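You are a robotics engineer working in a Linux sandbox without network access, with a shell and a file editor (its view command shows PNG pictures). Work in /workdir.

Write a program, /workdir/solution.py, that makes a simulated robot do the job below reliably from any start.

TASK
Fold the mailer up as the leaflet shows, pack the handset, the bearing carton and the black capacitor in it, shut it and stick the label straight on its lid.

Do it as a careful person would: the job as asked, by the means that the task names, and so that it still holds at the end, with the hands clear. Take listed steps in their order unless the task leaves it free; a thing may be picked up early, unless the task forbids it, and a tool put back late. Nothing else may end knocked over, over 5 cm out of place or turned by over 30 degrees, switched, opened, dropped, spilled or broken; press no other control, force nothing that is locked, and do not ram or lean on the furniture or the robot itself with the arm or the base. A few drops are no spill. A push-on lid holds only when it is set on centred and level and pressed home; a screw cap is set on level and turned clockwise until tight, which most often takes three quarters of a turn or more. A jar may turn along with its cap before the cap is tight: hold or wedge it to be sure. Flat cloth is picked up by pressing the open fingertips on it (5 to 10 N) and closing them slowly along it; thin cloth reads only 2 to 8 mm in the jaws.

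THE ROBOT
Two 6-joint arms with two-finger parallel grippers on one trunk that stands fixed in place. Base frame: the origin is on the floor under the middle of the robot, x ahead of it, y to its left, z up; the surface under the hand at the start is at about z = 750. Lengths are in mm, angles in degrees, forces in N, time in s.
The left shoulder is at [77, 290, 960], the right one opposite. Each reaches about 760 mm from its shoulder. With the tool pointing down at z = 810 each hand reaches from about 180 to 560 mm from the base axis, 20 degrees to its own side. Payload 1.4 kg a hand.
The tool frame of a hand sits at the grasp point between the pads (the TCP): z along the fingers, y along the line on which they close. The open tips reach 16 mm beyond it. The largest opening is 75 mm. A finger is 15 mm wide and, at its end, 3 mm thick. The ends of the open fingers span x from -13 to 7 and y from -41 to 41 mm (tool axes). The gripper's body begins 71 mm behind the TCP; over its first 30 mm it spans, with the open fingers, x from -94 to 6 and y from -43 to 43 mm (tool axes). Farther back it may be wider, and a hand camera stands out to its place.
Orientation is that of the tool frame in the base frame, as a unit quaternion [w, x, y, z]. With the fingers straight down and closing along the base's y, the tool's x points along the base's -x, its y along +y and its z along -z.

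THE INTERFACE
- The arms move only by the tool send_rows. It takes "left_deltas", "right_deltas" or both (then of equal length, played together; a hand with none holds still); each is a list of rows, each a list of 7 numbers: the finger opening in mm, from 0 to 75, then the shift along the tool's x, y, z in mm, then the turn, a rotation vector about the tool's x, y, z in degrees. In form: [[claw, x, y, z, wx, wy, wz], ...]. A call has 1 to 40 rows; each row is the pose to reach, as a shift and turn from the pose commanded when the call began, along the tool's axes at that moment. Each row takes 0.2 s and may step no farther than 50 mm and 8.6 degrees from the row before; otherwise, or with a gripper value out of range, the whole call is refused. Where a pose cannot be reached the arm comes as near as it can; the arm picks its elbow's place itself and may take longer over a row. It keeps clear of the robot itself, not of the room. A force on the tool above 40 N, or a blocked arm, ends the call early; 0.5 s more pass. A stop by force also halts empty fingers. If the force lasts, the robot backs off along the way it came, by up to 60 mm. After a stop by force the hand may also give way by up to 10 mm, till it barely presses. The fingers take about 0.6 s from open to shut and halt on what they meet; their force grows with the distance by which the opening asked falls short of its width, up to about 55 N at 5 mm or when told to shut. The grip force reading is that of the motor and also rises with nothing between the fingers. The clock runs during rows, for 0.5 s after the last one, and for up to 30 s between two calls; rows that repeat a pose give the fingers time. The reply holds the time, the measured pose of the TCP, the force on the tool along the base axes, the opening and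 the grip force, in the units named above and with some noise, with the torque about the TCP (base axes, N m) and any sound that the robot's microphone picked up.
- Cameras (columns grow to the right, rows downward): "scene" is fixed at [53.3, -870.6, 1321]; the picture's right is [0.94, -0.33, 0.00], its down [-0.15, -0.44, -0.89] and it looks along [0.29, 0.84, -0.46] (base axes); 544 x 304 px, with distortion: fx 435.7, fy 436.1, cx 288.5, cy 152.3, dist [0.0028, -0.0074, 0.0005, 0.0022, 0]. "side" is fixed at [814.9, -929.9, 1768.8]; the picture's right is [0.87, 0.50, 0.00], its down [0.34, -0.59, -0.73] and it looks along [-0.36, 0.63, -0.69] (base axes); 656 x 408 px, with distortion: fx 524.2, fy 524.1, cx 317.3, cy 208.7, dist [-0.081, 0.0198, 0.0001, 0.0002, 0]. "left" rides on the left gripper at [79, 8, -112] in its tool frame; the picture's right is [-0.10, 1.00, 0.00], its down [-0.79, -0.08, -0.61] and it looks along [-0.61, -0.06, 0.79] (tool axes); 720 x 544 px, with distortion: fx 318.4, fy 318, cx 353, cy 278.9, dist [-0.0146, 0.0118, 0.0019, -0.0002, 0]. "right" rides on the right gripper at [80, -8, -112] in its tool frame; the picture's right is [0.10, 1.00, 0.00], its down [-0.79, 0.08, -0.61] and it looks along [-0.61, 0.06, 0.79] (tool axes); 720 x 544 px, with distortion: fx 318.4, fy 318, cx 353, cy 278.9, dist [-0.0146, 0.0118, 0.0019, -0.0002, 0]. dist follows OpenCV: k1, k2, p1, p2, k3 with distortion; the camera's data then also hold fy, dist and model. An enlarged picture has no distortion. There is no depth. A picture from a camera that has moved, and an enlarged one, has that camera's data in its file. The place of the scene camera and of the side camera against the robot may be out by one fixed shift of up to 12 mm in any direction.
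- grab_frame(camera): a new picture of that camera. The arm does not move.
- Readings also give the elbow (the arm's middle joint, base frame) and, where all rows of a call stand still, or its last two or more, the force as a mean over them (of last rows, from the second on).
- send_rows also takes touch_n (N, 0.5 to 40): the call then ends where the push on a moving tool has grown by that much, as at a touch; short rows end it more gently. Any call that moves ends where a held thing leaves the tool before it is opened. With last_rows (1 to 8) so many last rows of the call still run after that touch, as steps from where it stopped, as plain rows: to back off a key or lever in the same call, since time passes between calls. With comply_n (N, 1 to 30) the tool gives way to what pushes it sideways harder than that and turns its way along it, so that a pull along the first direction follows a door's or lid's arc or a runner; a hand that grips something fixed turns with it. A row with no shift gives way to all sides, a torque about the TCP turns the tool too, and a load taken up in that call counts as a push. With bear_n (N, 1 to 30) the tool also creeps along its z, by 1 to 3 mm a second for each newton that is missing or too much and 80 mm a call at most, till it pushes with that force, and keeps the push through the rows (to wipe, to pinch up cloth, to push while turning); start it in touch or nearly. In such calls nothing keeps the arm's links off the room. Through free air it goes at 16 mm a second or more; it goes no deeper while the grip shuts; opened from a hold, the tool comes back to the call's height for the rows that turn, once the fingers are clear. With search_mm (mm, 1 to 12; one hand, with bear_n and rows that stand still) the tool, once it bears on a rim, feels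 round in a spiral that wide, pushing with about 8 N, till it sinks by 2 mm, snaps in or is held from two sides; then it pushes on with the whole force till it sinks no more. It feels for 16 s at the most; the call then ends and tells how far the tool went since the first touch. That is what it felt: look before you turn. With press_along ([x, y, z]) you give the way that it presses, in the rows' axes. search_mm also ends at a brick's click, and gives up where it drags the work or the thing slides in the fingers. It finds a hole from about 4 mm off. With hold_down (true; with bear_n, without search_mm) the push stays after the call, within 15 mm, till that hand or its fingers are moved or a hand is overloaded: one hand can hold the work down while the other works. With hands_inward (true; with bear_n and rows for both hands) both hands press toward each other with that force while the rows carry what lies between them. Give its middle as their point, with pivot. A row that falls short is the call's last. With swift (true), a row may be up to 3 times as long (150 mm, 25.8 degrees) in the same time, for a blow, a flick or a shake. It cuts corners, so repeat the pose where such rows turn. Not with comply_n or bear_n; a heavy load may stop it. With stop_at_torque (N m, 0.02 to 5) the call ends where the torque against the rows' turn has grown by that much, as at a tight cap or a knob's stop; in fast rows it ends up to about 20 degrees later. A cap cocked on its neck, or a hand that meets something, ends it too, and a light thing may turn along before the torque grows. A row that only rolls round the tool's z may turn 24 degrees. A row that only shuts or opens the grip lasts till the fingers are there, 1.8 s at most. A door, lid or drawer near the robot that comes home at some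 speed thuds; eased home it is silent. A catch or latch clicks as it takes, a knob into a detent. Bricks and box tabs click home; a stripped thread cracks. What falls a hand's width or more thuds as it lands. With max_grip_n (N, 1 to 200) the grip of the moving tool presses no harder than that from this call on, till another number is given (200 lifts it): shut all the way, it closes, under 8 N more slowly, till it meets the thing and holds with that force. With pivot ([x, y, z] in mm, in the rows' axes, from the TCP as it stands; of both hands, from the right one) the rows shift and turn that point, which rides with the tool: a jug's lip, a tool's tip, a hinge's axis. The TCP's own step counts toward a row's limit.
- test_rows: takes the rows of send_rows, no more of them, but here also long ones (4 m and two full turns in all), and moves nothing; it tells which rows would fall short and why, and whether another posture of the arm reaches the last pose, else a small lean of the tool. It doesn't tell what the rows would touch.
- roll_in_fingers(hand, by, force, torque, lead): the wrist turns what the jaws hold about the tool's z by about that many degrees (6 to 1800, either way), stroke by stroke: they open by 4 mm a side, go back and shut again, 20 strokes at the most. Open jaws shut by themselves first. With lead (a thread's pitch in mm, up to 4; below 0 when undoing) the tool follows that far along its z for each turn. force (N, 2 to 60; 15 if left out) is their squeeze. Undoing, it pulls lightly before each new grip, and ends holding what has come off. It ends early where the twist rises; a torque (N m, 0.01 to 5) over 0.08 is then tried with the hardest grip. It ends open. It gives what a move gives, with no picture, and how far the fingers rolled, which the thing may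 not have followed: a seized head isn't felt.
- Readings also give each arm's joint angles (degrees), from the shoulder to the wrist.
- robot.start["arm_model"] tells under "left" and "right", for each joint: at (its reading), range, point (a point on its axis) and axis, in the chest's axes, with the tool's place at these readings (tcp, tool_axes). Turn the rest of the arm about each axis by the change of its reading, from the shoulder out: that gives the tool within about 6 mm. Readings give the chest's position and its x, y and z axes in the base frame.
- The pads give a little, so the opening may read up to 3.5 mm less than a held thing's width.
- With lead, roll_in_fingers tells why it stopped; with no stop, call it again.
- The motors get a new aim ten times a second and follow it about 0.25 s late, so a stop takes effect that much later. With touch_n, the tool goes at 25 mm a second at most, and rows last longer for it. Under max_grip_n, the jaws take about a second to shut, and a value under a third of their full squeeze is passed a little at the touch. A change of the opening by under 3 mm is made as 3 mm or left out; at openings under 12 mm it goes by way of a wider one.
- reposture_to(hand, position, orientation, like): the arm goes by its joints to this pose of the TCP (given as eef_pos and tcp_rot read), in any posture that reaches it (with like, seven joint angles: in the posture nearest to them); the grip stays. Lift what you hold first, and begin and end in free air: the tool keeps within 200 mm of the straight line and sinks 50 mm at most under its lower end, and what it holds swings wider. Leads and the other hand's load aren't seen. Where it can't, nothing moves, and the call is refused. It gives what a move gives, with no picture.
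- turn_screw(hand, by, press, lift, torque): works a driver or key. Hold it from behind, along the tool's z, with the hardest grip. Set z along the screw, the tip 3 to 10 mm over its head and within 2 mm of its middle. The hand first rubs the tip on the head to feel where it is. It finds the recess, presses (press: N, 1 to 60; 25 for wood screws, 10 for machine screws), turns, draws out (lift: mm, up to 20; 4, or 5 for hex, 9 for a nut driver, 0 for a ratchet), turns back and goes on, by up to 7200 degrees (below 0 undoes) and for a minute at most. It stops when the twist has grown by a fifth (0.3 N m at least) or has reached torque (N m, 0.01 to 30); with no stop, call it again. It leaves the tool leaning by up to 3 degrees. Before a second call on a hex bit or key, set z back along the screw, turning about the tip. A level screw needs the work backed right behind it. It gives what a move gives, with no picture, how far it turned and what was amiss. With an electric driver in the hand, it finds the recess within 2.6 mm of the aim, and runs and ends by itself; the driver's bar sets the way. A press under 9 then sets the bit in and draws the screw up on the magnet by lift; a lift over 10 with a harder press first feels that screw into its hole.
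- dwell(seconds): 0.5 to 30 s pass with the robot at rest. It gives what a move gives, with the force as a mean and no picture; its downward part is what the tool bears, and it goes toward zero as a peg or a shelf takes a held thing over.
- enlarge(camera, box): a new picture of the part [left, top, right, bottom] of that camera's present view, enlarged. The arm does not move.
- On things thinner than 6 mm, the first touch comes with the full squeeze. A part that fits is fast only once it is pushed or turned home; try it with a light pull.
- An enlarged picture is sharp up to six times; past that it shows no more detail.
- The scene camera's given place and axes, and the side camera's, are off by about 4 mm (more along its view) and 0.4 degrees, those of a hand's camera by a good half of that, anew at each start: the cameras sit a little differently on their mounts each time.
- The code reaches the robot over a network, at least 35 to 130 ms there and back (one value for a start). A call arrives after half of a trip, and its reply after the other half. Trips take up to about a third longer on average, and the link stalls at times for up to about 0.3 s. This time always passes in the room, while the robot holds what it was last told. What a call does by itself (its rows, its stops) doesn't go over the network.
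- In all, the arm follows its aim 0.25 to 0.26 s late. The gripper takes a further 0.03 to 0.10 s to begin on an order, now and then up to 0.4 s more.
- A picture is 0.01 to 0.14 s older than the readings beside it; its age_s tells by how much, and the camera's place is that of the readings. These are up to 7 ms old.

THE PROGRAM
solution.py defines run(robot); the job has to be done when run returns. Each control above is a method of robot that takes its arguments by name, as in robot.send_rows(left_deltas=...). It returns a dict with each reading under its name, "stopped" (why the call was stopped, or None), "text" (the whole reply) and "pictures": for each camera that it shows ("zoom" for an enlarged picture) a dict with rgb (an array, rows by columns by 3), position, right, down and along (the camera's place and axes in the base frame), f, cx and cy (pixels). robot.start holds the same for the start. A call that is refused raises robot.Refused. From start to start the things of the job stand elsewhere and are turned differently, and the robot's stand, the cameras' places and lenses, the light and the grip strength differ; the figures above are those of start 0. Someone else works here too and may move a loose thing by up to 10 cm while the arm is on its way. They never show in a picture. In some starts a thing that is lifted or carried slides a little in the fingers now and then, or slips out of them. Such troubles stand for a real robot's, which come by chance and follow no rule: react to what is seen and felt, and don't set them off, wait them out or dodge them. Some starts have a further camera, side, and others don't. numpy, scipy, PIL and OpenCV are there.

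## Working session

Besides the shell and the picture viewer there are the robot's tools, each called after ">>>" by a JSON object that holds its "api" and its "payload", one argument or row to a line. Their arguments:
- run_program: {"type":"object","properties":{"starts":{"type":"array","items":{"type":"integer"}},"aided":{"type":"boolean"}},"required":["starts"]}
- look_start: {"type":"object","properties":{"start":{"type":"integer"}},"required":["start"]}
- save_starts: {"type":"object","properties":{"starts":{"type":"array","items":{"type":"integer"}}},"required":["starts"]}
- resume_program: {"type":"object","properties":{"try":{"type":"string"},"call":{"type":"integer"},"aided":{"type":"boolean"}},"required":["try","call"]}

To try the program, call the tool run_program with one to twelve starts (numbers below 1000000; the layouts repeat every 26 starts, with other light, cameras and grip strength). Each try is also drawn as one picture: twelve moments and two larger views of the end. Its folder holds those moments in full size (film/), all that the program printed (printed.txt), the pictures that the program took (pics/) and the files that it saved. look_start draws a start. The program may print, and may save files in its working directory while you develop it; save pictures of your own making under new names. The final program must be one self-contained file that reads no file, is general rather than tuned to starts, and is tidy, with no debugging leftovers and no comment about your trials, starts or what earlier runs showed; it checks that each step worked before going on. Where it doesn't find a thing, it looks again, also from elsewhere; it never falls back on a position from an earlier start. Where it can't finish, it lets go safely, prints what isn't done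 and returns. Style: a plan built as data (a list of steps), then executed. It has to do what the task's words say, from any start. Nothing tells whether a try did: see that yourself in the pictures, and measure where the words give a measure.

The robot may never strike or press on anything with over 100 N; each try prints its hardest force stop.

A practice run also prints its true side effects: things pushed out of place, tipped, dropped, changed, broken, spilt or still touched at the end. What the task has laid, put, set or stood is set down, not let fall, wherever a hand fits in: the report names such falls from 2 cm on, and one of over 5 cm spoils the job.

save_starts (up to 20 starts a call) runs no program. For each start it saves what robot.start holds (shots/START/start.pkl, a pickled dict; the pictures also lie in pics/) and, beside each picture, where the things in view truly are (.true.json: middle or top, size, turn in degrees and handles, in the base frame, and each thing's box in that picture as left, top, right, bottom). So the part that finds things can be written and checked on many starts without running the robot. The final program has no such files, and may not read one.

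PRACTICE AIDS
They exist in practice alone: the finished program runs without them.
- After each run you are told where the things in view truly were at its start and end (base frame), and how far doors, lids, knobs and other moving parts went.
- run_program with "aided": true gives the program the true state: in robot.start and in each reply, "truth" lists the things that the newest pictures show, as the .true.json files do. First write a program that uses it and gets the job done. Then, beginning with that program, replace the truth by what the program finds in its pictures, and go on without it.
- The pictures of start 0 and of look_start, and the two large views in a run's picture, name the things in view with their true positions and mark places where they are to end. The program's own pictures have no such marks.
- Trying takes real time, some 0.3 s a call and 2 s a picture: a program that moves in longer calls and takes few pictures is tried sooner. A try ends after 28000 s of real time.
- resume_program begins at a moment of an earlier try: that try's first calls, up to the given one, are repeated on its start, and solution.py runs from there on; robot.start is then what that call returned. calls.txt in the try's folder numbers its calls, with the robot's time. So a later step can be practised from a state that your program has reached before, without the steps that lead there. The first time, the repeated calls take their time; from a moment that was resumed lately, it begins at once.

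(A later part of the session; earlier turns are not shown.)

View /workdir/dev/m.png

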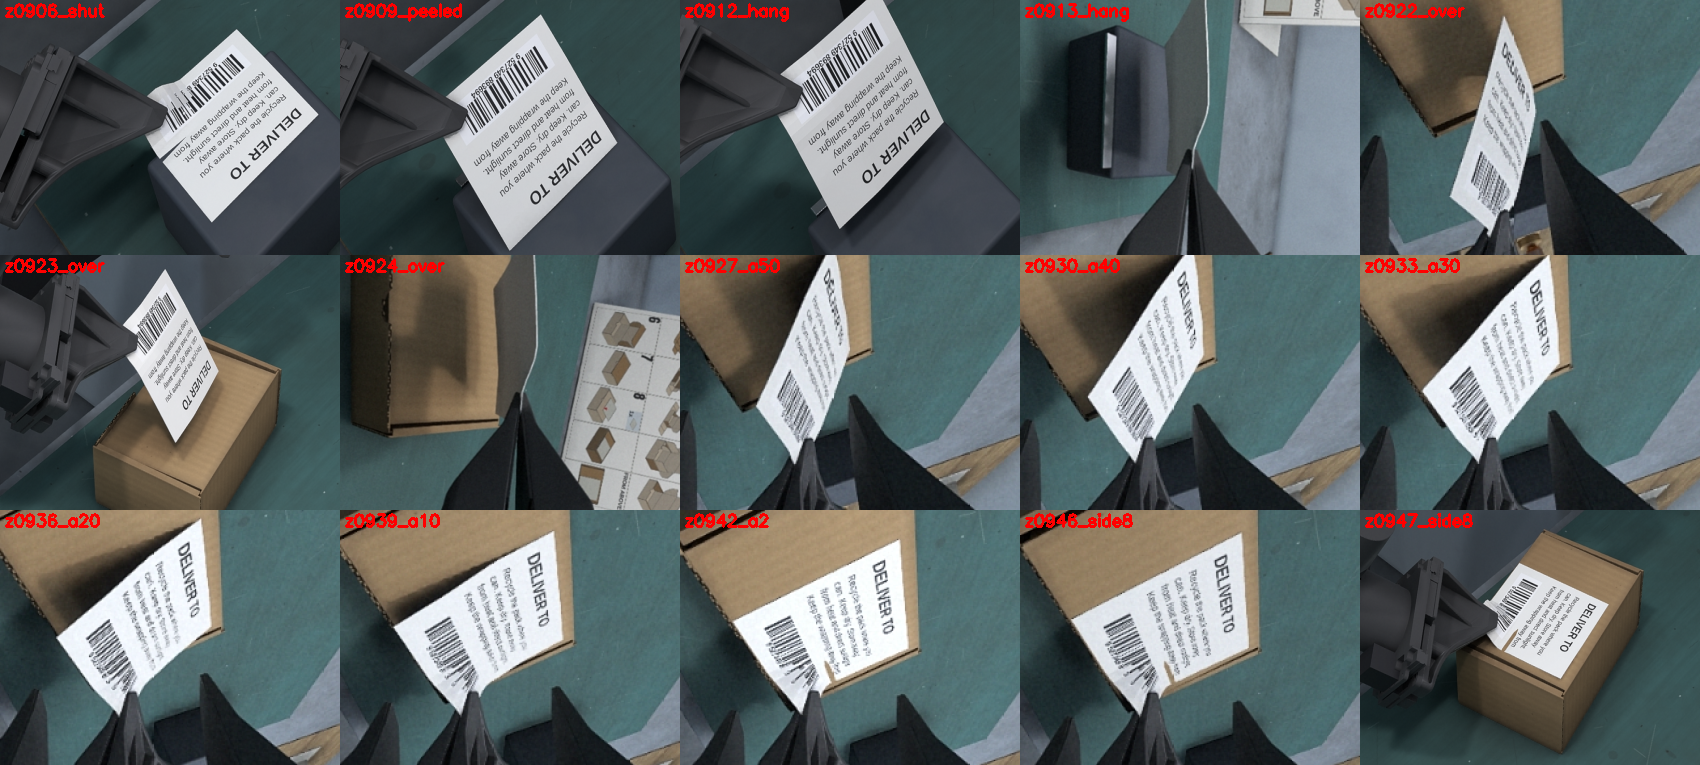

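```bash
cd /workdir && wc -l sol/*.py && cat sol/00*.py sol/10_geometry.py sol/20_arm.py
```

```text
   149 sol/10_geometry.py
   196 sol/20_arm.py
   117 sol/30_mailer.py
   326 sol/40_vision.py
   330 sol/50_cell.py
   129 sol/60_survey.py
   224 sol/70_skills.py
   450 sol/80_fold.py
    66 sol/82_pack.py
   125 sol/84_shut.py
    20 sol/86_label.py
    39 sol/90_plan.py
  2171 total
"""Fold the mailer, pack it, shut it and label it.

The arms are first calibrated against the flat blank. Every crease is then folded well past
its place, so that it springs back to where it belongs and no hand has to hold it there.
Lengths are in mm, angles in degrees, forces in N; a pose is a 4 x 4 matrix in the base frame.
"""
import re
from contextlib import suppress
from functools import lru_cache
from itertools import product

import cv2
import numpy as np
from scipy.ndimage import map_coordinates
from scipy.optimize import least_squares
from scipy.spatial import ConvexHull, cKDTree
from scipy.spatial.transform import Rotation


class Trouble(Exception):
    """A step did not work."""


class Slip(Trouble):
    """A move ended because what was between the fingers gave way or left them."""


# ---------------------------------------------------------------------------- geometry

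DOWN = np.diag([-1.0, 1.0, -1.0])
UP = np.array([0.0, 0.0, 1.0])
ZERO = np.zeros(3)
NOTHING = np.zeros((0, 3))


def rx(deg):
    c, s = np.cos(np.radians(deg)), np.sin(np.radians(deg))
    return np.array([[1, 0, 0], [0, c, -s], [0, s, c]])


def ry(deg):
    c, s = np.cos(np.radians(deg)), np.sin(np.radians(deg))
    return np.array([[c, 0, s], [0, 1, 0], [-s, 0, c]])


def rz(deg):
    c, s = np.cos(np.radians(deg)), np.sin(np.radians(deg))
    return np.array([[c, -s, 0], [s, c, 0], [0, 0, 1]])


def turn(vector):
    return cv2.Rodrigues(np.radians(np.asarray(vector, float)))[0]


def turn_vector(matrix):
    return Rotation.from_matrix(matrix).as_rotvec(degrees=True)


def unit(v):
    return np.asarray(v, float) / np.linalg.norm(v)


def wrap(deg, period=360):
    return (deg + period / 2) % period - period / 2


def pose(position=(0, 0, 0), rotation=None):
    T = np.eye(4)
    T[:3, 3] = position
    if rotation is not None:
        T[:3, :3] = rotation
    return T


def about(point, rotation):
    """The motion that turns about a point."""
    return pose(np.asarray(point, float) - rotation @ point, rotation)


def inv(T):
    return pose(-T[:3, :3].T @ T[:3, 3], T[:3, :3].T)


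def apply(T, points):
    return np.asarray(points, float) @ T[:3, :3].T + T[:3, 3]


def yaw_of(T):
    return np.degrees(np.arctan2(T[1, 0], T[0, 0]))


def blend(A, B, t):
    w = turn_vector(A[:3, :3].T @ B[:3, :3])
    return pose(A[:3, 3] + t * (B[:3, 3] - A[:3, 3]), A[:3, :3] @ turn(w * t))


def gap(A, B):
    """Distance and angle between two poses."""
    cosine = (np.trace(A[:3, :3].T @ B[:3, :3]) - 1) / 2
    return np.linalg.norm(B[:3, 3] - A[:3, 3]), np.degrees(np.arccos(np.clip(cosine, -1, 1)))


def aim(heading, lean, spin):
    """Fingers that lean from straight down toward a heading, spun about their own axis."""
    return rz(heading) @ ry(-lean) @ rz(spin) @ DOWN


def corners(xs, ys, zs):
    return np.array(list(product(xs, ys, zs)), float)


def spaced(a, b, step):
    return np.linspace(a, b, int(np.ceil(np.linalg.norm(np.subtract(b, a)) / step)) + 1)


def block_cloud(xs, ys, zs, step):
    """Points on the faces of a block."""
    points = corners(spaced(*xs, step), spaced(*ys, step), spaced(*zs, step))
    return points[(np.isclose(points, points.min(0)) | np.isclose(points, points.max(0))).any(1)]


def thinned(points, step=6):
    return points[np.unique(points // step @ (1, 1e3, 1e6), return_index=True)[1]]


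def inside(outline, points):
    """Which of the 2-d points lie in the polygon."""
    a, b = outline[:, None, :], np.roll(outline, -1, 0)[:, None, :]
    x, y = points[:, 0], points[:, 1]
    dy = b[..., 1] - a[..., 1]
    cross = a[..., 0] + (y - a[..., 1]) * (b[..., 0] - a[..., 0]) / np.where(dy == 0, 1e-9, dy)
    return (((a[..., 1] > y) != (b[..., 1] > y)) & (x < cross)).sum(0) % 2 == 1


def climb(score, start, steps, halvings):
    """Pattern search for the highest score."""
    best, steps = np.array(start, float), np.array(steps, float)
    top = score(best)
    for _ in range(halvings):
        for _ in range(8):
            before = top
            for step in np.vstack([np.diag(steps), -np.diag(steps)]):
                value = score(best + step)
                if value > top:
                    best, top = best + step, value
            if top == before:
                break
        steps = steps / 2
    return best, top
# ---------------------------------------------------------------------------- the arms' build

HANDS = ('left', 'right')
SIGN = {'left': 1, 'right': -1}
OTHER = {'left': 'right', 'right': 'left'}
JOINT_RANGE = np.array([[-148, 173], [-88, 118], [22, 167], [-88, 88], [2, 178], [-118, 118]], float)
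STIFFNESS = np.array([80, 80, 80, 30, 15, 10.0])           # N m per radian
FRICTION = np.array([0.2, 0.75, 0.52, 0.34, 0.34, 0.32])   # degrees by which a joint trails
SAG = np.array([0, 0.04, 0.12, 0.4, 0.3, 0.2])             # degrees per N m that no reading shows
MASSES = ((1.47, (0, 0, 132)), (0.98, (125, 0, 55)), (0.47, (0, 0, -40)), (0.4, (0, 0, -20)), (0.7, (-40, 0, -100)))
TIP = np.array([-1.0, 0.0, 14.0])
WRIST = np.array([-44, 0, -166.3])
FINGER = ((0, 12.6, 3), (40, 43, 8), (53, 53, 13), (71, 99, 21), (87, 99, 25))   # height, width, thickness


def link_frames(hand, q):
    """Frames of the turret, upper arm, forearm, wrist link, roll motor and tool."""
    s = SIGN[hand]
    turret = pose((60, 300 * s, 960), rz(-s * q[0]))
    upper = turret @ pose((20, 0, 0), ry(q[1]))
    fore = upper @ pose((0, 0, 264), ry(q[2] - 90))
    wrist = fore @ pose((245, 0, 60), ry(q[3] - 90))
    motor = wrist @ pose((0, 0, -74), rx(s * (q[4] - 90)))
    tool = motor @ pose(rotation=rz(s * q[5])) @ pose((-44, 0, -166.3), DOWN)
    return turret, upper, fore, wrist, motor, tool


def forward(hand, q):
    return link_frames(hand, q)[-1]


def inverse(hand, T):
    """Joint angles for a tool pose; the elbow is stretched where the pose is too far away."""
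    s = SIGN[hand]
    w = apply(T, WRIST) - (60, 300 * s, 960)
    yaw = np.degrees(np.arctan2(w[1], w[0]))
    M = rz(-yaw) @ T[:3, :3] @ DOWN
    pitch = np.arctan2(M[0, 2], M[2, 2])
    side = np.degrees(np.arcsin(min(1, max(-1, -M[1, 2]))))
    roll = np.degrees(np.arctan2(M[1, 0], M[1, 1]))
    r = np.hypot(w[0], w[1]) - 20 + 74 * np.sin(pitch)
    z = w[2] + 74 * np.cos(pitch)
    fore = np.hypot(245, 60)
    c = min(1, max(-1, (r * r + z * z - 264 ** 2 - fore ** 2) / (2 * 264 * fore)))
    bend = np.arccos(c)
    q2 = np.degrees(np.arctan2(r, z) - np.arctan2(fore * np.sin(bend), 264 + fore * c))
    q3 = np.degrees(bend + np.arctan2(60, 245))
    return np.array([-s * yaw, q2, q3, 180 + np.degrees(pitch) - q2 - q3, 90 + s * side, s * roll])


def within_range(q):
    return q.clip(JOINT_RANGE[:, 0] + 0.5, JOINT_RANGE[:, 1] - 0.5)


def read_pose(reading, hand):
    w, x, y, z = reading[hand + '_tcp_rot']
    return pose(reading[hand + '_eef_pos'], Rotation.from_quat([x, y, z, w]).as_matrix())


def at(point, rotation, tip=TIP):
    """The tool pose that has the fingertips at a point."""
    return pose(np.asarray(point, float) - rotation @ tip, rotation)


def joint_margin(q):
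    return min((q - JOINT_RANGE[:, 0]).min(), (JOINT_RANGE[:, 1] - q).min())


def joint_axes(hand, frames):
    """Direction of, and a point on, each joint's axis."""
    turret, upper, fore, wrist, motor, _ = frames
    s = SIGN[hand]
    axes = [-s * UP, upper[:3, 1], fore[:3, 1], wrist[:3, 1], s * motor[:3, 0], s * motor[:3, 2]]
    return np.array(axes), np.array([F[:3, 3] for F in (turret, upper, fore, wrist, motor, motor)])


def joint_torques(hand, q, force):
    """What each joint must give, in N m, for the fingertips to push with a force."""
    frames = link_frames(hand, q)
    axes, origins = joint_axes(hand, frames)
    return (np.cross(apply(frames[-1], TIP) - origins, force) * axes).sum(1) / 1000


def sag(hand, q):
    """How far the arm's own weight bends each joint."""
    frames = link_frames(hand, q)
    axes, origins = joint_axes(hand, frames)
    mass = np.array([0] + [m for m, _ in MASSES])
    centres = np.array([(0, 0, 0)] + [apply(F, c) for F, (_, c) in zip(frames[1:], MASSES)])
    arms = np.triu(np.ones((6, 6))) * mass
    levers = arms @ centres - arms.sum(1)[:, None] * origins
    return SAG * 9.81e-3 * (levers[:, 0] * axes[:, 1] - levers[:, 1] * axes[:, 0])


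class Shape:
    """A union of convex parts."""

    def __init__(self, parts):
        hulls = [np.unique(ConvexHull(part).equations.round(4), axis=0) for part in parts]
        self.parts = parts
        self.planes = np.vstack(hulls).astype(np.float32)
        self.starts = np.cumsum([0] + [len(hull) for hull in hulls[:-1]])
        self.vertices = np.vstack(parts)
        self.bounds = self.vertices.min(0) - 30, self.vertices.max(0) + 30
        self.cloud = np.unique(np.vstack([
            spaced(part[i], part[j], 14) for part in parts for face in ConvexHull(part).simplices
            for i, j in zip(face, np.roll(face, 1))]) // 9 * 9 + 4.5, axis=0)

    def distances(self, points):
        beyond = self.planes[:, :3] @ points.T.astype(np.float32) + self.planes[:, 3:]
        return np.maximum.reduceat(beyond, self.starts).min(0)


@lru_cache(maxsize=None)
def hand_shape(opening, load):
    """The gripper with its camera and the corners of what it carries, in the tool frame."""
    parts = [np.array(load)] if load else []
    for s in (1, -1):
        cuts = [corners((5 - width, 5), (s * opening / 2, s * (opening / 2 + thick)), (16 - height,))
                for height, width, thick in FINGER]
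        parts += [np.vstack(pair) for pair in zip(cuts, cuts[1:])]
    ring = [rz(a) @ (33, 0, 0) for a in range(0, 360, 45)]
    parts.append(corners((-94, 6), (-46, 46), (-71, -101)))
    parts.append(np.array([p + (-44, 0, z) for p in ring for z in (-101, -196)]))
    parts.append(corners((-15, 70), (-10, 10), (-104, -120)))
    parts.append(corners((62, 99), (-22, 22), (-93, -131)))
    return Shape(parts)


def link_spheres(frames):
    """Centres of spheres of 40 mm radius that cover the wrist and the forearm."""
    fore, wrist, motor = (F[:3, 3] for F in frames[2:5])
    return np.vstack([np.linspace(motor, wrist, 3), np.linspace(wrist, fore, 7)[1:]])


class Arm:
    """One arm: how its readings err, what it was told and where it is."""

    def __init__(self, hand):
        self.hand = hand
        self.errors = np.zeros(17)      # joint zeros, foot shift, foot tilt, camera shift, camera turn
        self.mount = np.eye(4)
        self.joints = np.zeros(6)
        self.command = np.eye(4)
        self.goal = np.zeros(6)
        self.lead = np.zeros(6)
        self.heading = np.zeros(6)
        self.opening = 75.0
        self.width = 75.0
        self.force = np.zeros(3)
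        self.load = ()

    def foot(self):
        tilt = rx(self.errors[9]) @ ry(self.errors[10])
        return pose(self.errors[6:9]) @ about((60, 300 * SIGN[self.hand], 900), tilt)

    def frames(self, q):
        """True link frames at these readings."""
        foot = self.foot()
        return [foot @ F for F in link_frames(self.hand, q + self.errors[:6] + sag(self.hand, q))]

    def tool(self, q=None):
        return self.frames(self.joints if q is None else q)[-1]

    def target(self):
        return self.tool(self.goal)

    def tip(self):
        return apply(self.tool(), TIP)

    def camera(self, q=None):
        return self.tool(q) @ pose(self.errors[11:14]) @ self.mount @ pose(rotation=turn(self.errors[14:17]))

    def readings_for(self, T):
        """The joint readings at which the tool truly has this pose."""
        q = inverse(self.hand, inv(self.foot()) @ T) - self.errors[:6]
        return q - sag(self.hand, q)

    def lead_for(self, T, force):
        """How far the joints must be sent beyond a pose for the fingertips to push with a force."""
        return np.degrees(joint_torques(self.hand, self.readings_for(T), force) / STIFFNESS)

    def row_to(self, T, opening):
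        step = inv(self.command) @ T
        return [float(v) for v in (opening, *step[:3, 3], *turn_vector(step[:3, :3]))]

    def shape(self, opening=None):
        return hand_shape(int(np.ceil((self.opening if opening is None else opening) / 5) * 5), self.load)

    def carries(self, points):
        self.load = tuple(map(tuple, apply(inv(self.target()), points)))

    def cloud(self, q=None, opening=None):
        frames = self.frames(self.joints if q is None else q)
        shell = corners((-23, 23), (-23, 23), (-23, 23))
        return np.vstack([apply(frames[-1], self.shape(opening).cloud)] + [shell + c for c in link_spheres(frames)])cat: 'sol/00*.py': No such file or directory
```

```bash
cd /workdir && cat sol/30_mailer.py sol/50_cell.py
```

```text
# ---------------------------------------------------------------------------- the mailer's build

BOARD_Z = 762.0
CARD = 1.6
SIDES = {'left': 1, 'right': -1}


def mirrored(points):
    return [(x, -y) for x, y in points[::-1]]


def build_panels():
    """The flat blank, x toward the lid: name -> (parent, point on the crease, fold axis, outline)."""
    notch = [(-118 + 10.5 * np.sin(a), -10.5 * np.cos(a)) for a in np.linspace(0, np.pi, 7)]
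    corner = [(263 + 22 * np.sin(a), 51 + 22 * np.cos(a)) for a in np.linspace(0, np.pi / 2, 5)]
    ear = [(58, 83.3), (58.2, 131), (62.1, 135), (101, 135), (114.8, 110.6), (116.4, 83.3)]
    wing = [(121, 77.5), (121.7, 86.4), (125.6, 96), (131.3, 104.1), (139, 111.8), (152.5, 121.8),
            (166.7, 130.8), (204.8, 130.8), (223.3, 77.5)]
    panels = {
        'floor': (None, (0, 0), (0, 0), [(-56, -86), (-56, 86), (56, 86), (56, -86)]),
        'front': ('floor', (-56, 0), (0, 1), [(-56, 83.3), (-56, -83.3), (-118, -83.3)] + notch + [(-118, 83.3)]),
        'back': ('floor', (56, 0), (0, -1), [(56, -83.3), (56, 83.3), (118, 83.3), (118, -83.3)]),
        'lid': ('back', (118, 0), (0, -1), [(118, -77.5), (118, 77.5), (228.3, 77.5), (228.3, -77.5)]),
        'tuck': ('lid', (228.3, 0), (0, -1), [(228.3, -73), (228.3, 73)] + corner + mirrored(corner)),
    }
    for side, s in SIDES.items():
        for name, parent, crease, outline in (
                ('front ear', 'front', 83.3, [(-x, y) for x, y in ear[::-1]]),
                ('back ear', 'back', 83.3, ear),
                ('outer', 'floor', 86, [(-57, 86), (-57, 147.6), (57, 147.6), (57, 86)]),
                ('top', side + ' outer', 147.8, [(-53.7, 147.8), (-53.7, 152.6), (53.7, 152.6), (53.7, 147.8)]),
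                ('inner', side + ' top', 152.6, [(-53.7, 152.6), (-51, 212.6), (51, 212.6), (53.7, 152.6)]),
                ('wing', 'lid', 77.5, wing)):
            panels[f'{side} {name}'] = (parent, (0, s * crease), (s, 0), outline if s > 0 else mirrored(outline))
    return {name: (parent, np.array([*point, 0.0]), np.array([*axis, 0.0]), np.array(outline, float))
            for name, (parent, point, axis, outline) in panels.items()}


PANELS = build_panels()
OUTLINES = {name: np.c_[panel[3], np.zeros(len(panel[3]))] for name, panel in PANELS.items()}
CREASES = [name for name in PANELS if name != 'floor']


def lineage(name):
    """The creases between the floor and a panel."""
    return [] if name == 'floor' else lineage(PANELS[name][0]) + [name]


@lru_cache(maxsize=None)
def panel_edges(name):
    """Points along a panel's outline and the outward direction at each."""
    outline = PANELS[name][3]
    points, outward = [], []
    for a, b in zip(outline, np.roll(outline, -1, 0)):
        count = int(np.linalg.norm(b - a) / 5)
        if count:
            normal = unit((a[1] - b[1], b[0] - a[0]))
            if inside(outline, ((a + b) / 2 + 0.3 * normal)[None])[0]:
                normal = -normal
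            points += [(*(a + (b - a) * (k + 0.5) / count), 0) for k in range(count)]
            outward += [(*normal, 0)] * count
    return np.array(points), np.array(outward)


@lru_cache(maxsize=None)
def panel_cloud(name):
    outline = PANELS[name][3]
    low, high = outline.min(0), outline.max(0)
    grid = corners(np.arange(low[0] + 6, high[0], 11), np.arange(low[1] + 6, high[1], 11), (0,)).reshape(-1, 3)
    return np.vstack([OUTLINES[name], panel_edges(name)[0], grid[inside(outline, grid)]])


class Mailer:
    """Where the mailer's floor is and how far each crease is folded."""

    def __init__(self, floor, angles=None):
        self.floor = floor
        self.angles = {name: 0.0 for name in CREASES} | (angles or {})
        self.poses = {'floor': floor}
        for name in CREASES:
            parent, point, axis, _ = PANELS[name]
            self.poses[name] = self.poses[parent] @ about(point, turn(axis * self.angles[name]))

    def folded(self, angles):
        return Mailer(self.floor, self.angles | angles)

    def moved(self, motion):
        return Mailer(motion @ self.floor, self.angles)

    def point(self, panel, x, y, z=0.0):
        """A point given in the coordinates of the flat blank; z is on the inner face."""
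        return apply(self.poses[panel], (x, y, z))

    def hinge(self, name):
        _, point, axis, _ = PANELS[name]
        return apply(self.poses[name], point), self.poses[name][:3, :3] @ axis

    def yaw(self):
        return yaw_of(self.floor)

    def cloud(self, without=()):
        clouds = [apply(T, panel_cloud(name)) for name, T in self.poses.items() if name not in without]
        return np.vstack([NOTHING] + clouds)

    def hits(self, eye, points):
        """How far along each sight line, as a share of the way to its point, each panel is met."""
        shares = np.full((len(PANELS), len(points)), np.inf)
        for k, (name, T) in enumerate(self.poses.items()):
            start, ends = apply(inv(T), eye), apply(inv(T), points)
            share = start[2] / (start[2] - ends[:, 2] + 1e-9)
            met = inside(PANELS[name][3], start + share[:, None] * (ends - start)) & (share > 0)
            shares[k, met] = share[met]
        return shares


def lying(x, y, yaw):
    return pose((x, y, BOARD_Z + CARD / 2), rz(yaw))
# ---------------------------------------------------------------------------- moving and looking

SHELF = block_cloud((120, 172), (-430, 430), (812, 858), 16)
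MAST = np.array([30.0, 0.0])
SIGHT = unit((-0.35, 0, 0.94))      # the hand camera's clear line of sight, in the tool frame
FLAT_ON_BOARD = (8, 8, 0.3, 0.2, 0.2, 3)


class Cell:
    """The robot, and what it knows of the things before it."""

    def __init__(self, robot):
        self.robot = robot
        self.arms = {hand: Arm(hand) for hand in HANDS}
        self.mailer = None
        self.items = {}
        self.label = None
        self.edge = None
        self.unseen = block_cloud((200, 700), (-600, 500), (LABEL_Z, LABEL_Z), 25)
        self.fixed = {name: picture for name, picture in robot.start['pictures'].items() if name not in HANDS}
        self.corrections = {}
        self.clicks = 0
        self.note(robot.start)
        for hand, arm in self.arms.items():
            arm.command, arm.goal = read_pose(robot.start, hand), arm.joints
            arm.mount = inv(arm.command) @ camera_pose(robot.start['pictures'][hand])

    def note(self, reply):
        self.clicks += str(reply.get('heard')).count('click')
        for hand, arm in self.arms.items():
            if hand + '_eef_pos' in reply:
                arm.joints = inverse(hand, read_pose(reply, hand))
                arm.width = reply[hand + '_gripper_width']
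                arm.force = np.array(reply[hand + '_ft_force'])
        return reply

    # -- room

    def obstacles(self, hand, mailer=None, without=()):
        """Points on everything that this hand must keep clear of."""
        clouds = [(mailer or self.mailer).cloud(without), self.unseen]
        if 'other hand' not in without:
            clouds.append(self.arms[OTHER[hand]].cloud())
        for name, T in self.items.items():
            if name not in without:
                length, width, height = ITEMS[name][0]
                clouds.append(apply(T, block_cloud((-length / 2, length / 2), (-width / 2, width / 2), (0, height), 9)))
        if self.label is not None:
            clouds.append(apply(self.label, block_cloud(*FEEDER, 12)))
            if 'label' not in without:
                clouds.append(apply(self.label, block_cloud((-50, 50), (-50, 50), (0, 0), 10)))
        return np.vstack(clouds)

    def room(self, hand, q, points, opening=None, touching=False):
        """How far a hand is from the points, the board and the robot's stand, up to 30 mm.

        A hand that is to touch something is granted the more, the nearer to its fingertips.
        """
        arm = self.arms[hand]
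        frames, shape = arm.frames(q), arm.shape(opening)
        reach = (arm.opening if opening is None else opening) / 2

        def grant(local):
            away = np.linalg.norm(np.c_[local[:, 0] - TIP[0], abs(local[:, 1]) - reach, local[:, 2] - TIP[2]], axis=1)
            return (14 - 0.3 * away).clip(0, None) if touching else 0

        def distance(tool, cloud):
            local = apply(inv(tool), cloud)
            local = local[((local > shape.bounds[0]) & (local < shape.bounds[1])).all(1)]
            return (shape.distances(local) + grant(local)).min(initial=30)

        vertices = apply(frames[-1], shape.vertices)
        spheres = link_spheres(frames)
        high = points[points[:, 2] > spheres[:, 2].min() - 70]
        rooms = [distance(frames[-1], points),
                 (vertices[:, 2] - BOARD_Z + grant(shape.vertices)).min(),
                 np.linalg.norm(high[:, None] - spheres, axis=2).min(initial=70) - 40]
        if vertices[:, 0].min() < 215:
            rooms += [distance(frames[-1], SHELF), distance(forward(hand, q), SHELF),
                      np.linalg.norm(vertices[:, :2] - MAST, axis=1).min() - 70,
                      np.linalg.norm(spheres[:, :2] - MAST, axis=1).min() - 110]
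        if self.edge is not None:
            rooms.append((self.edge + BOARD_DEPTH + 0.4 * (vertices[:, 2] - BOARD_Z) - vertices[:, 0]).min())
        return min(rooms)

    def cost(self, hand, T, points, opening, apart):
        """What speaks against a working pose: little room, little reach, and a wrist near the other one."""
        arm, other = self.arms[hand], self.arms[OTHER[hand]]
        q = arm.readings_for(T)
        margin = joint_margin(q)
        room = self.room(hand, q, points, opening, touching=True) if margin > 3 else 0
        if room <= 3:
            return np.inf
        between = np.linalg.norm(apply(T, WRIST) - apply(other.target(), WRIST)) if apart else np.inf
        return max(0, 16 - room) ** 2 / 6 + max(0, 14 - margin) ** 2 / 10 + max(0, 220 - between) ** 2 / 400 + SIGN[hand] * T[1, 2]

    def refusal(self, hand, poses, forces):
        """The number of the first of these poses that the robot would not go to, or None."""
        arm = self.arms[hand]
        path = [arm.readings_for(T) + arm.lead_for(T, force) for T, force in zip(poses, forces)]
        path = [*np.linspace(arm.goal, path[0], 6)[1:-1], *path]
        rows = [arm.row_to(forward(hand, within_range(q)), arm.opening) for q in path]
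        short = re.search(r'short: row ([\d, ]+)', self.robot.test_rows(**{hand + '_deltas': rows})['text'])
        numbers = [int(n) - 5 for n in short[1].split(',')] if short else []
        return min((n for n in numbers if n >= 0), default=None)

    def choose(self, hand, options, place, scenes, opening=0, change=None, penalties=0.0, forces=None, steady=2):
        """The tool poses, one for each scene of obstacles, that leave most room and reach.

        place(option, k) gives an option's pose in scene k, or None. The same option serves throughout,
        unless change gives the costs of going from one to another after the steady first ones. With the
        forces that the fingertips will push with, the robot is asked whether it can do so beside the other arm.
        """
        stay = np.where(np.eye(len(options)), 0, np.inf)
        costs = np.array(np.broadcast_to(penalties, (len(scenes), len(options))), float)
        poses = {}
        for _ in range(25):
            total, choices = np.zeros(len(options)), []
            for k, (points, jaws) in enumerate(zip(scenes, np.broadcast_to(opening, len(scenes)))):
                ways = total[:, None] + (stay if change is None or k < steady else change)
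                choices.append(ways.argmin(0))
                total = ways.min(0)
                for i in np.flatnonzero(np.isfinite(total + costs[k])):
                    if (k, i) not in poses:
                        T = poses[k, i] = place(options[i], k)
                        costs[k, i] += np.inf if T is None else self.cost(hand, T, points, jaws, forces is not None)
                total += costs[k]
            if not np.isfinite(total.min()):
                break
            picks = [total.argmin()]
            for choice in choices[:0:-1]:
                picks.insert(0, choice[picks[0]])
            chosen = [poses[pick] for pick in enumerate(picks)]
            refused = None if forces is None else self.refusal(hand, chosen, np.broadcast_to(forces, (len(scenes), 3)))
            if refused is None:
                return chosen
            for (k, i), T in poses.items():
                if k == refused and T is not None and np.linalg.norm(apply(T, WRIST) - apply(chosen[k], WRIST)) < 30:
                    costs[k, i] = np.inf
        raise Trouble(f'the {hand} hand has no room for its work')

    def route(self, hand, goal, points, wanted=12):
        """A path of joint readings from where the arm was sent last to a goal, round the obstacles."""
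        arm = self.arms[hand]
        start = arm.goal
        room = lambda q: self.room(hand, q, points)
        ends = [(apply(arm.tool(q), TIP), min(wanted, room(q) - 1)) for q in (start, goal)]

        def free(a, b):
            count = int(max(abs(b - a) * (1, 1, 0.8, 0.6, 0.4, 0.25)) / 1.2) + 1
            for k in sorted(range(1, count + 1), key=lambda k: -(k & -k)):
                q = a + (b - a) * k / count
                tip = apply(arm.tool(q), TIP)
                if room(q) < min([wanted] + [least + 0.1 * np.linalg.norm(tip - end) for end, least in ends]):
                    return False
            return True

        if free(start, goal):
            return [goal]
        random = np.random.default_rng(0)
        trees = [[[start]], [[goal]]]
        for attempt in range(500):
            grown, facing = trees[attempt % 2], trees[1 - attempt % 2]
            branch = grown[random.integers(len(grown)) if attempt > 20 else 0]
            T = arm.tool(branch[-1])
            outward = unit(UP - T[:3, 2] + (0, 0.4 * SIGN[hand], 0))
            shift = outward * random.uniform(20, 110) + random.normal(0, 15 + attempt / 8, 3)
            q = arm.readings_for(pose(shift) @ T @ pose(rotation=turn(random.normal(0, 4 + attempt / 20, 3))))
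            if joint_margin(q) > 3 and free(branch[-1], q):
                grown.append(branch + [q])
                for far in sorted(facing, key=lambda path: len(path) * 20 + abs(path[-1] - q).sum())[:3]:
                    if free(q, far[-1]):
                        path = grown[-1] + far[::-1]
                        return (path[::-1] if attempt % 2 else path)[1:]
        raise Trouble(f'the {hand} hand finds no way to {np.round(arm.tool(goal)[:3, 3])}')

    # -- motion

    def commands_for(self, hand, path, speed):
        """The poses to command along a path of (joint readings, lead), and the time at each."""
        arm = self.arms[hand]
        poses = [arm.command]
        for point in path:
            length, angle = gap(forward(hand, arm.goal), forward(hand, point[0]))
            for q, lead in np.linspace((arm.goal, arm.lead), point, int(max(length / 12, angle / 3)) + 2)[1:]:
                arm.heading = np.where(abs(q - arm.goal) > 0.05, np.sign(q - arm.goal), arm.heading)
                arm.goal, arm.lead = q, lead
                poses.append(forward(hand, within_range(q + lead + 0.7 * FRICTION * arm.heading)))
        gaps = np.array([gap(a, b) for a, b in zip(poses, poses[1:])])
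        return poses, np.r_[0, np.cumsum(np.maximum(gaps[:, 0] / speed, gaps[:, 1] / min(speed / 2, 40)) + 1e-6)]

    def drive(self, paths, speed=60, wait=0, opening=None, **options):
        """Send hands together along paths of joint readings, at a speed in mm/s; the jaws go evenly to an opening."""
        commands = {hand: self.commands_for(hand, path, speed) for hand, path in paths.items()}
        strides = np.ones(int(np.ceil(max(clock[-1] for _, clock in commands.values()) / 0.2)) + (speed > 80))
        strides[[0, -1]] = 0.5 if speed > 80 else 1
        progress = np.r_[np.cumsum(strides) / strides.sum(), np.ones(round(wait / 0.2))]
        rows, jaws, count = {}, {}, len(progress)
        for hand, (poses, clock) in commands.items():
            places = np.interp(progress * clock[-1], clock, np.arange(len(poses)))
            rows[hand] = [blend(poses[k], poses[k + 1], p - k) for p in places for k in [min(int(p), len(poses) - 2)]]
            arm = self.arms[hand]
            jaws[hand] = np.interp(progress, (0, 1), (arm.opening, arm.opening if opening is None else opening))
            arm.opening = jaws[hand][-1]
        first = 0
        while first < count:
            last = min([count, first + 40] + [k for hand, poses in rows.items() for k in range(first, count)
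                                              if gap(self.arms[hand].command, poses[k])[1] > 165])
            deltas = {hand + '_deltas': list(map(self.arms[hand].row_to, poses[first:last], jaws[hand][first:last]))
                      for hand, poses in rows.items()}
            verdict = self.robot.test_rows(**deltas)['text']
            if 'every row' not in verdict:
                for hand in rows:
                    arm = self.arms[hand]
                    arm.goal = inverse(hand, arm.command) - arm.lead
                raise Trouble('a move is out of reach: ' + verdict[:300])
            reply = self.note(self.robot.send_rows(**deltas, **options))
            for hand, poses in rows.items():
                self.arms[hand].command = poses[last - 1]
            first = last
            if reply['stopped']:
                for hand, arm in self.arms.items():
                    arm.command, arm.goal, arm.lead = read_pose(reply, hand), arm.joints, np.zeros(6)
                raise (Slip if 'held thing' in reply['stopped'] else Trouble)(reply['stopped'])
        return reply

    def path_through(self, hand, poses, forces=None):
        """Straight lines through true poses; the command leads by what makes the fingertips push with the forces."""
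        arm = self.arms[hand]
        path, last, lead = [], arm.target(), arm.lead
        for k, T in enumerate(poses):
            before = lead
            if forces is not None:
                lead = arm.lead_for(T, np.broadcast_to(forces, (len(poses), 3))[k])
            length, angle = gap(last, T)
            shares = np.linspace(0, 1, int(max(length / 15, angle / 5)) + 2)[1:]
            path += [(arm.readings_for(blend(last, T, share)), before + share * (lead - before)) for share in shares]
            last = T
        return path

    def glide(self, hand, poses, forces=None, speed=60, wait=0, **options):
        return self.drive({hand: self.path_through(hand, poses, forces)}, speed, wait, **options)

    def wait(self, seconds):
        self.note(self.robot.dwell(seconds=seconds))

    def miss(self, hand):
        """From where the fingertips are to where they were sent."""
        arm = self.arms[hand]
        return apply(arm.target(), TIP) - arm.tip()

    def settle(self, hand, within=1.0, tries=2):
        """Command beyond the goal by what the soft joints fall short."""
        arm = self.arms[hand]
        for _ in range(tries):
            if np.linalg.norm(self.miss(hand)) < within:
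                break
            self.drive({hand: [(arm.goal, arm.lead + arm.goal - arm.joints)]})

    def push_force(self, hand, direction):
        """The force along a direction that it takes to make up what the fingertips fall short."""
        torques = joint_torques(hand, self.arms[hand].goal, direction)
        return self.miss(hand) @ direction / (1000 * (torques ** 2 / STIFFNESS).sum())

    def grip(self, hand, opening, force=200, wait=0.6):
        arm = self.arms[hand]
        arm.opening = opening
        self.drive({hand: [(arm.goal, arm.lead)]}, wait=wait, max_grip_n=force)
        return arm.width

    def travel(self, hand, T, opening=None, speed=200, without=()):
        """Go through free air to a pose; the fingers take their opening on the way."""
        arm = self.arms[hand]
        final = arm.opening if opening is None else opening
        arm.opening = max(arm.opening, final)
        try:
            path = self.route(hand, arm.readings_for(T), self.obstacles(hand, without=without))
        finally:
            arm.opening = final
        self.drive({hand: [(q, np.zeros(6)) for q in path]}, speed)

    # -- sight

    def view(self, camera):
        """A new picture with the arms left out of it; a fixed camera is enlarged on the mailer."""
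        if camera in HANDS:
            picture = self.note(self.robot.grab_frame(camera=camera))['pictures'][camera]
            view = View(picture, self.arms[camera].camera())
        else:
            whole = View(self.fixed[camera])
            pixels = whole.project(self.mailer.cloud())
            half = whole.size * min(0.5, ((np.ptp(pixels, axis=0) / 2 + 22) / whole.size).max())
            middle = ((pixels.min(0) + pixels.max(0)) / 2).clip(half, whole.size - half)
            box = [float(v) for v in (*(middle - half), *(middle + half))]
            picture = self.note(self.robot.enlarge(camera=camera, box=box))['pictures']['zoom']
            view = View(picture, self.corrections.get(camera, np.eye(4)) @ camera_pose(picture), (1.0, 0.08))
        for hand, arm in self.arms.items():
            frames = arm.frames(arm.joints)
            view.hide([apply(frames[-1], part) for part in arm.shape(arm.width).parts])
            if hand != camera:
                joints = [F[:3, 3] for F in frames[:5]]
                ball = corners((-36, 36), (-36, 36), (-36, 36))
                view.hide([np.vstack([ball + a, ball + b]) for a, b in zip(joints[1:], joints[2:])])
        return view

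    def vantage(self, hand, target, distance=260, heading=None, lean=20, mailer=None):
        """The nearest pose from which a hand's camera looks at a target, leaning about so."""
        arm = self.arms[hand]
        points = self.obstacles(hand, mailer)
        wish = aim(-40 * SIGN[hand] if heading is None else heading, lean, 0)[:, 2]
        options = []
        for h, l, s in product(range(-180, 180, 30), (0, 15, 30, 45, 60), range(-180, 180, 30)):
            R = aim(h, l, s)
            off = np.degrees(np.arccos(min(1, R @ SIGHT @ wish)))
            if off < 35 and (l or not h):
                for far in (distance, distance + 50):
                    q = arm.readings_for(at(target - far * R @ SIGHT, R, arm.mount[:3, 3]))
                    options.append((2 * off + 0.4 * (far - distance) + 0.5 * abs(q - arm.goal).max(), q))
        for _, q in sorted(options, key=lambda option: option[0]):
            if joint_margin(q) > 4 and self.room(hand, q, points) > 22:
                return arm.tool(q)
        raise Trouble(f'the {hand} hand cannot look at {np.round(target)}')

    def look(self, cameras, angle_doubt=None, floor_doubt=FLAT_ON_BOARD):
        """Measure the mailer anew; angle_doubt names the creases that may have moved."""
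        views = [self.view(camera) for camera in (*cameras, *self.corrections)]
        self.mailer, left, share = track_mailer(views, self.mailer, floor_doubt, angle_doubt or {})
        if share < 0.4:
            raise Trouble('the mailer is not where it should be')
        return left
```

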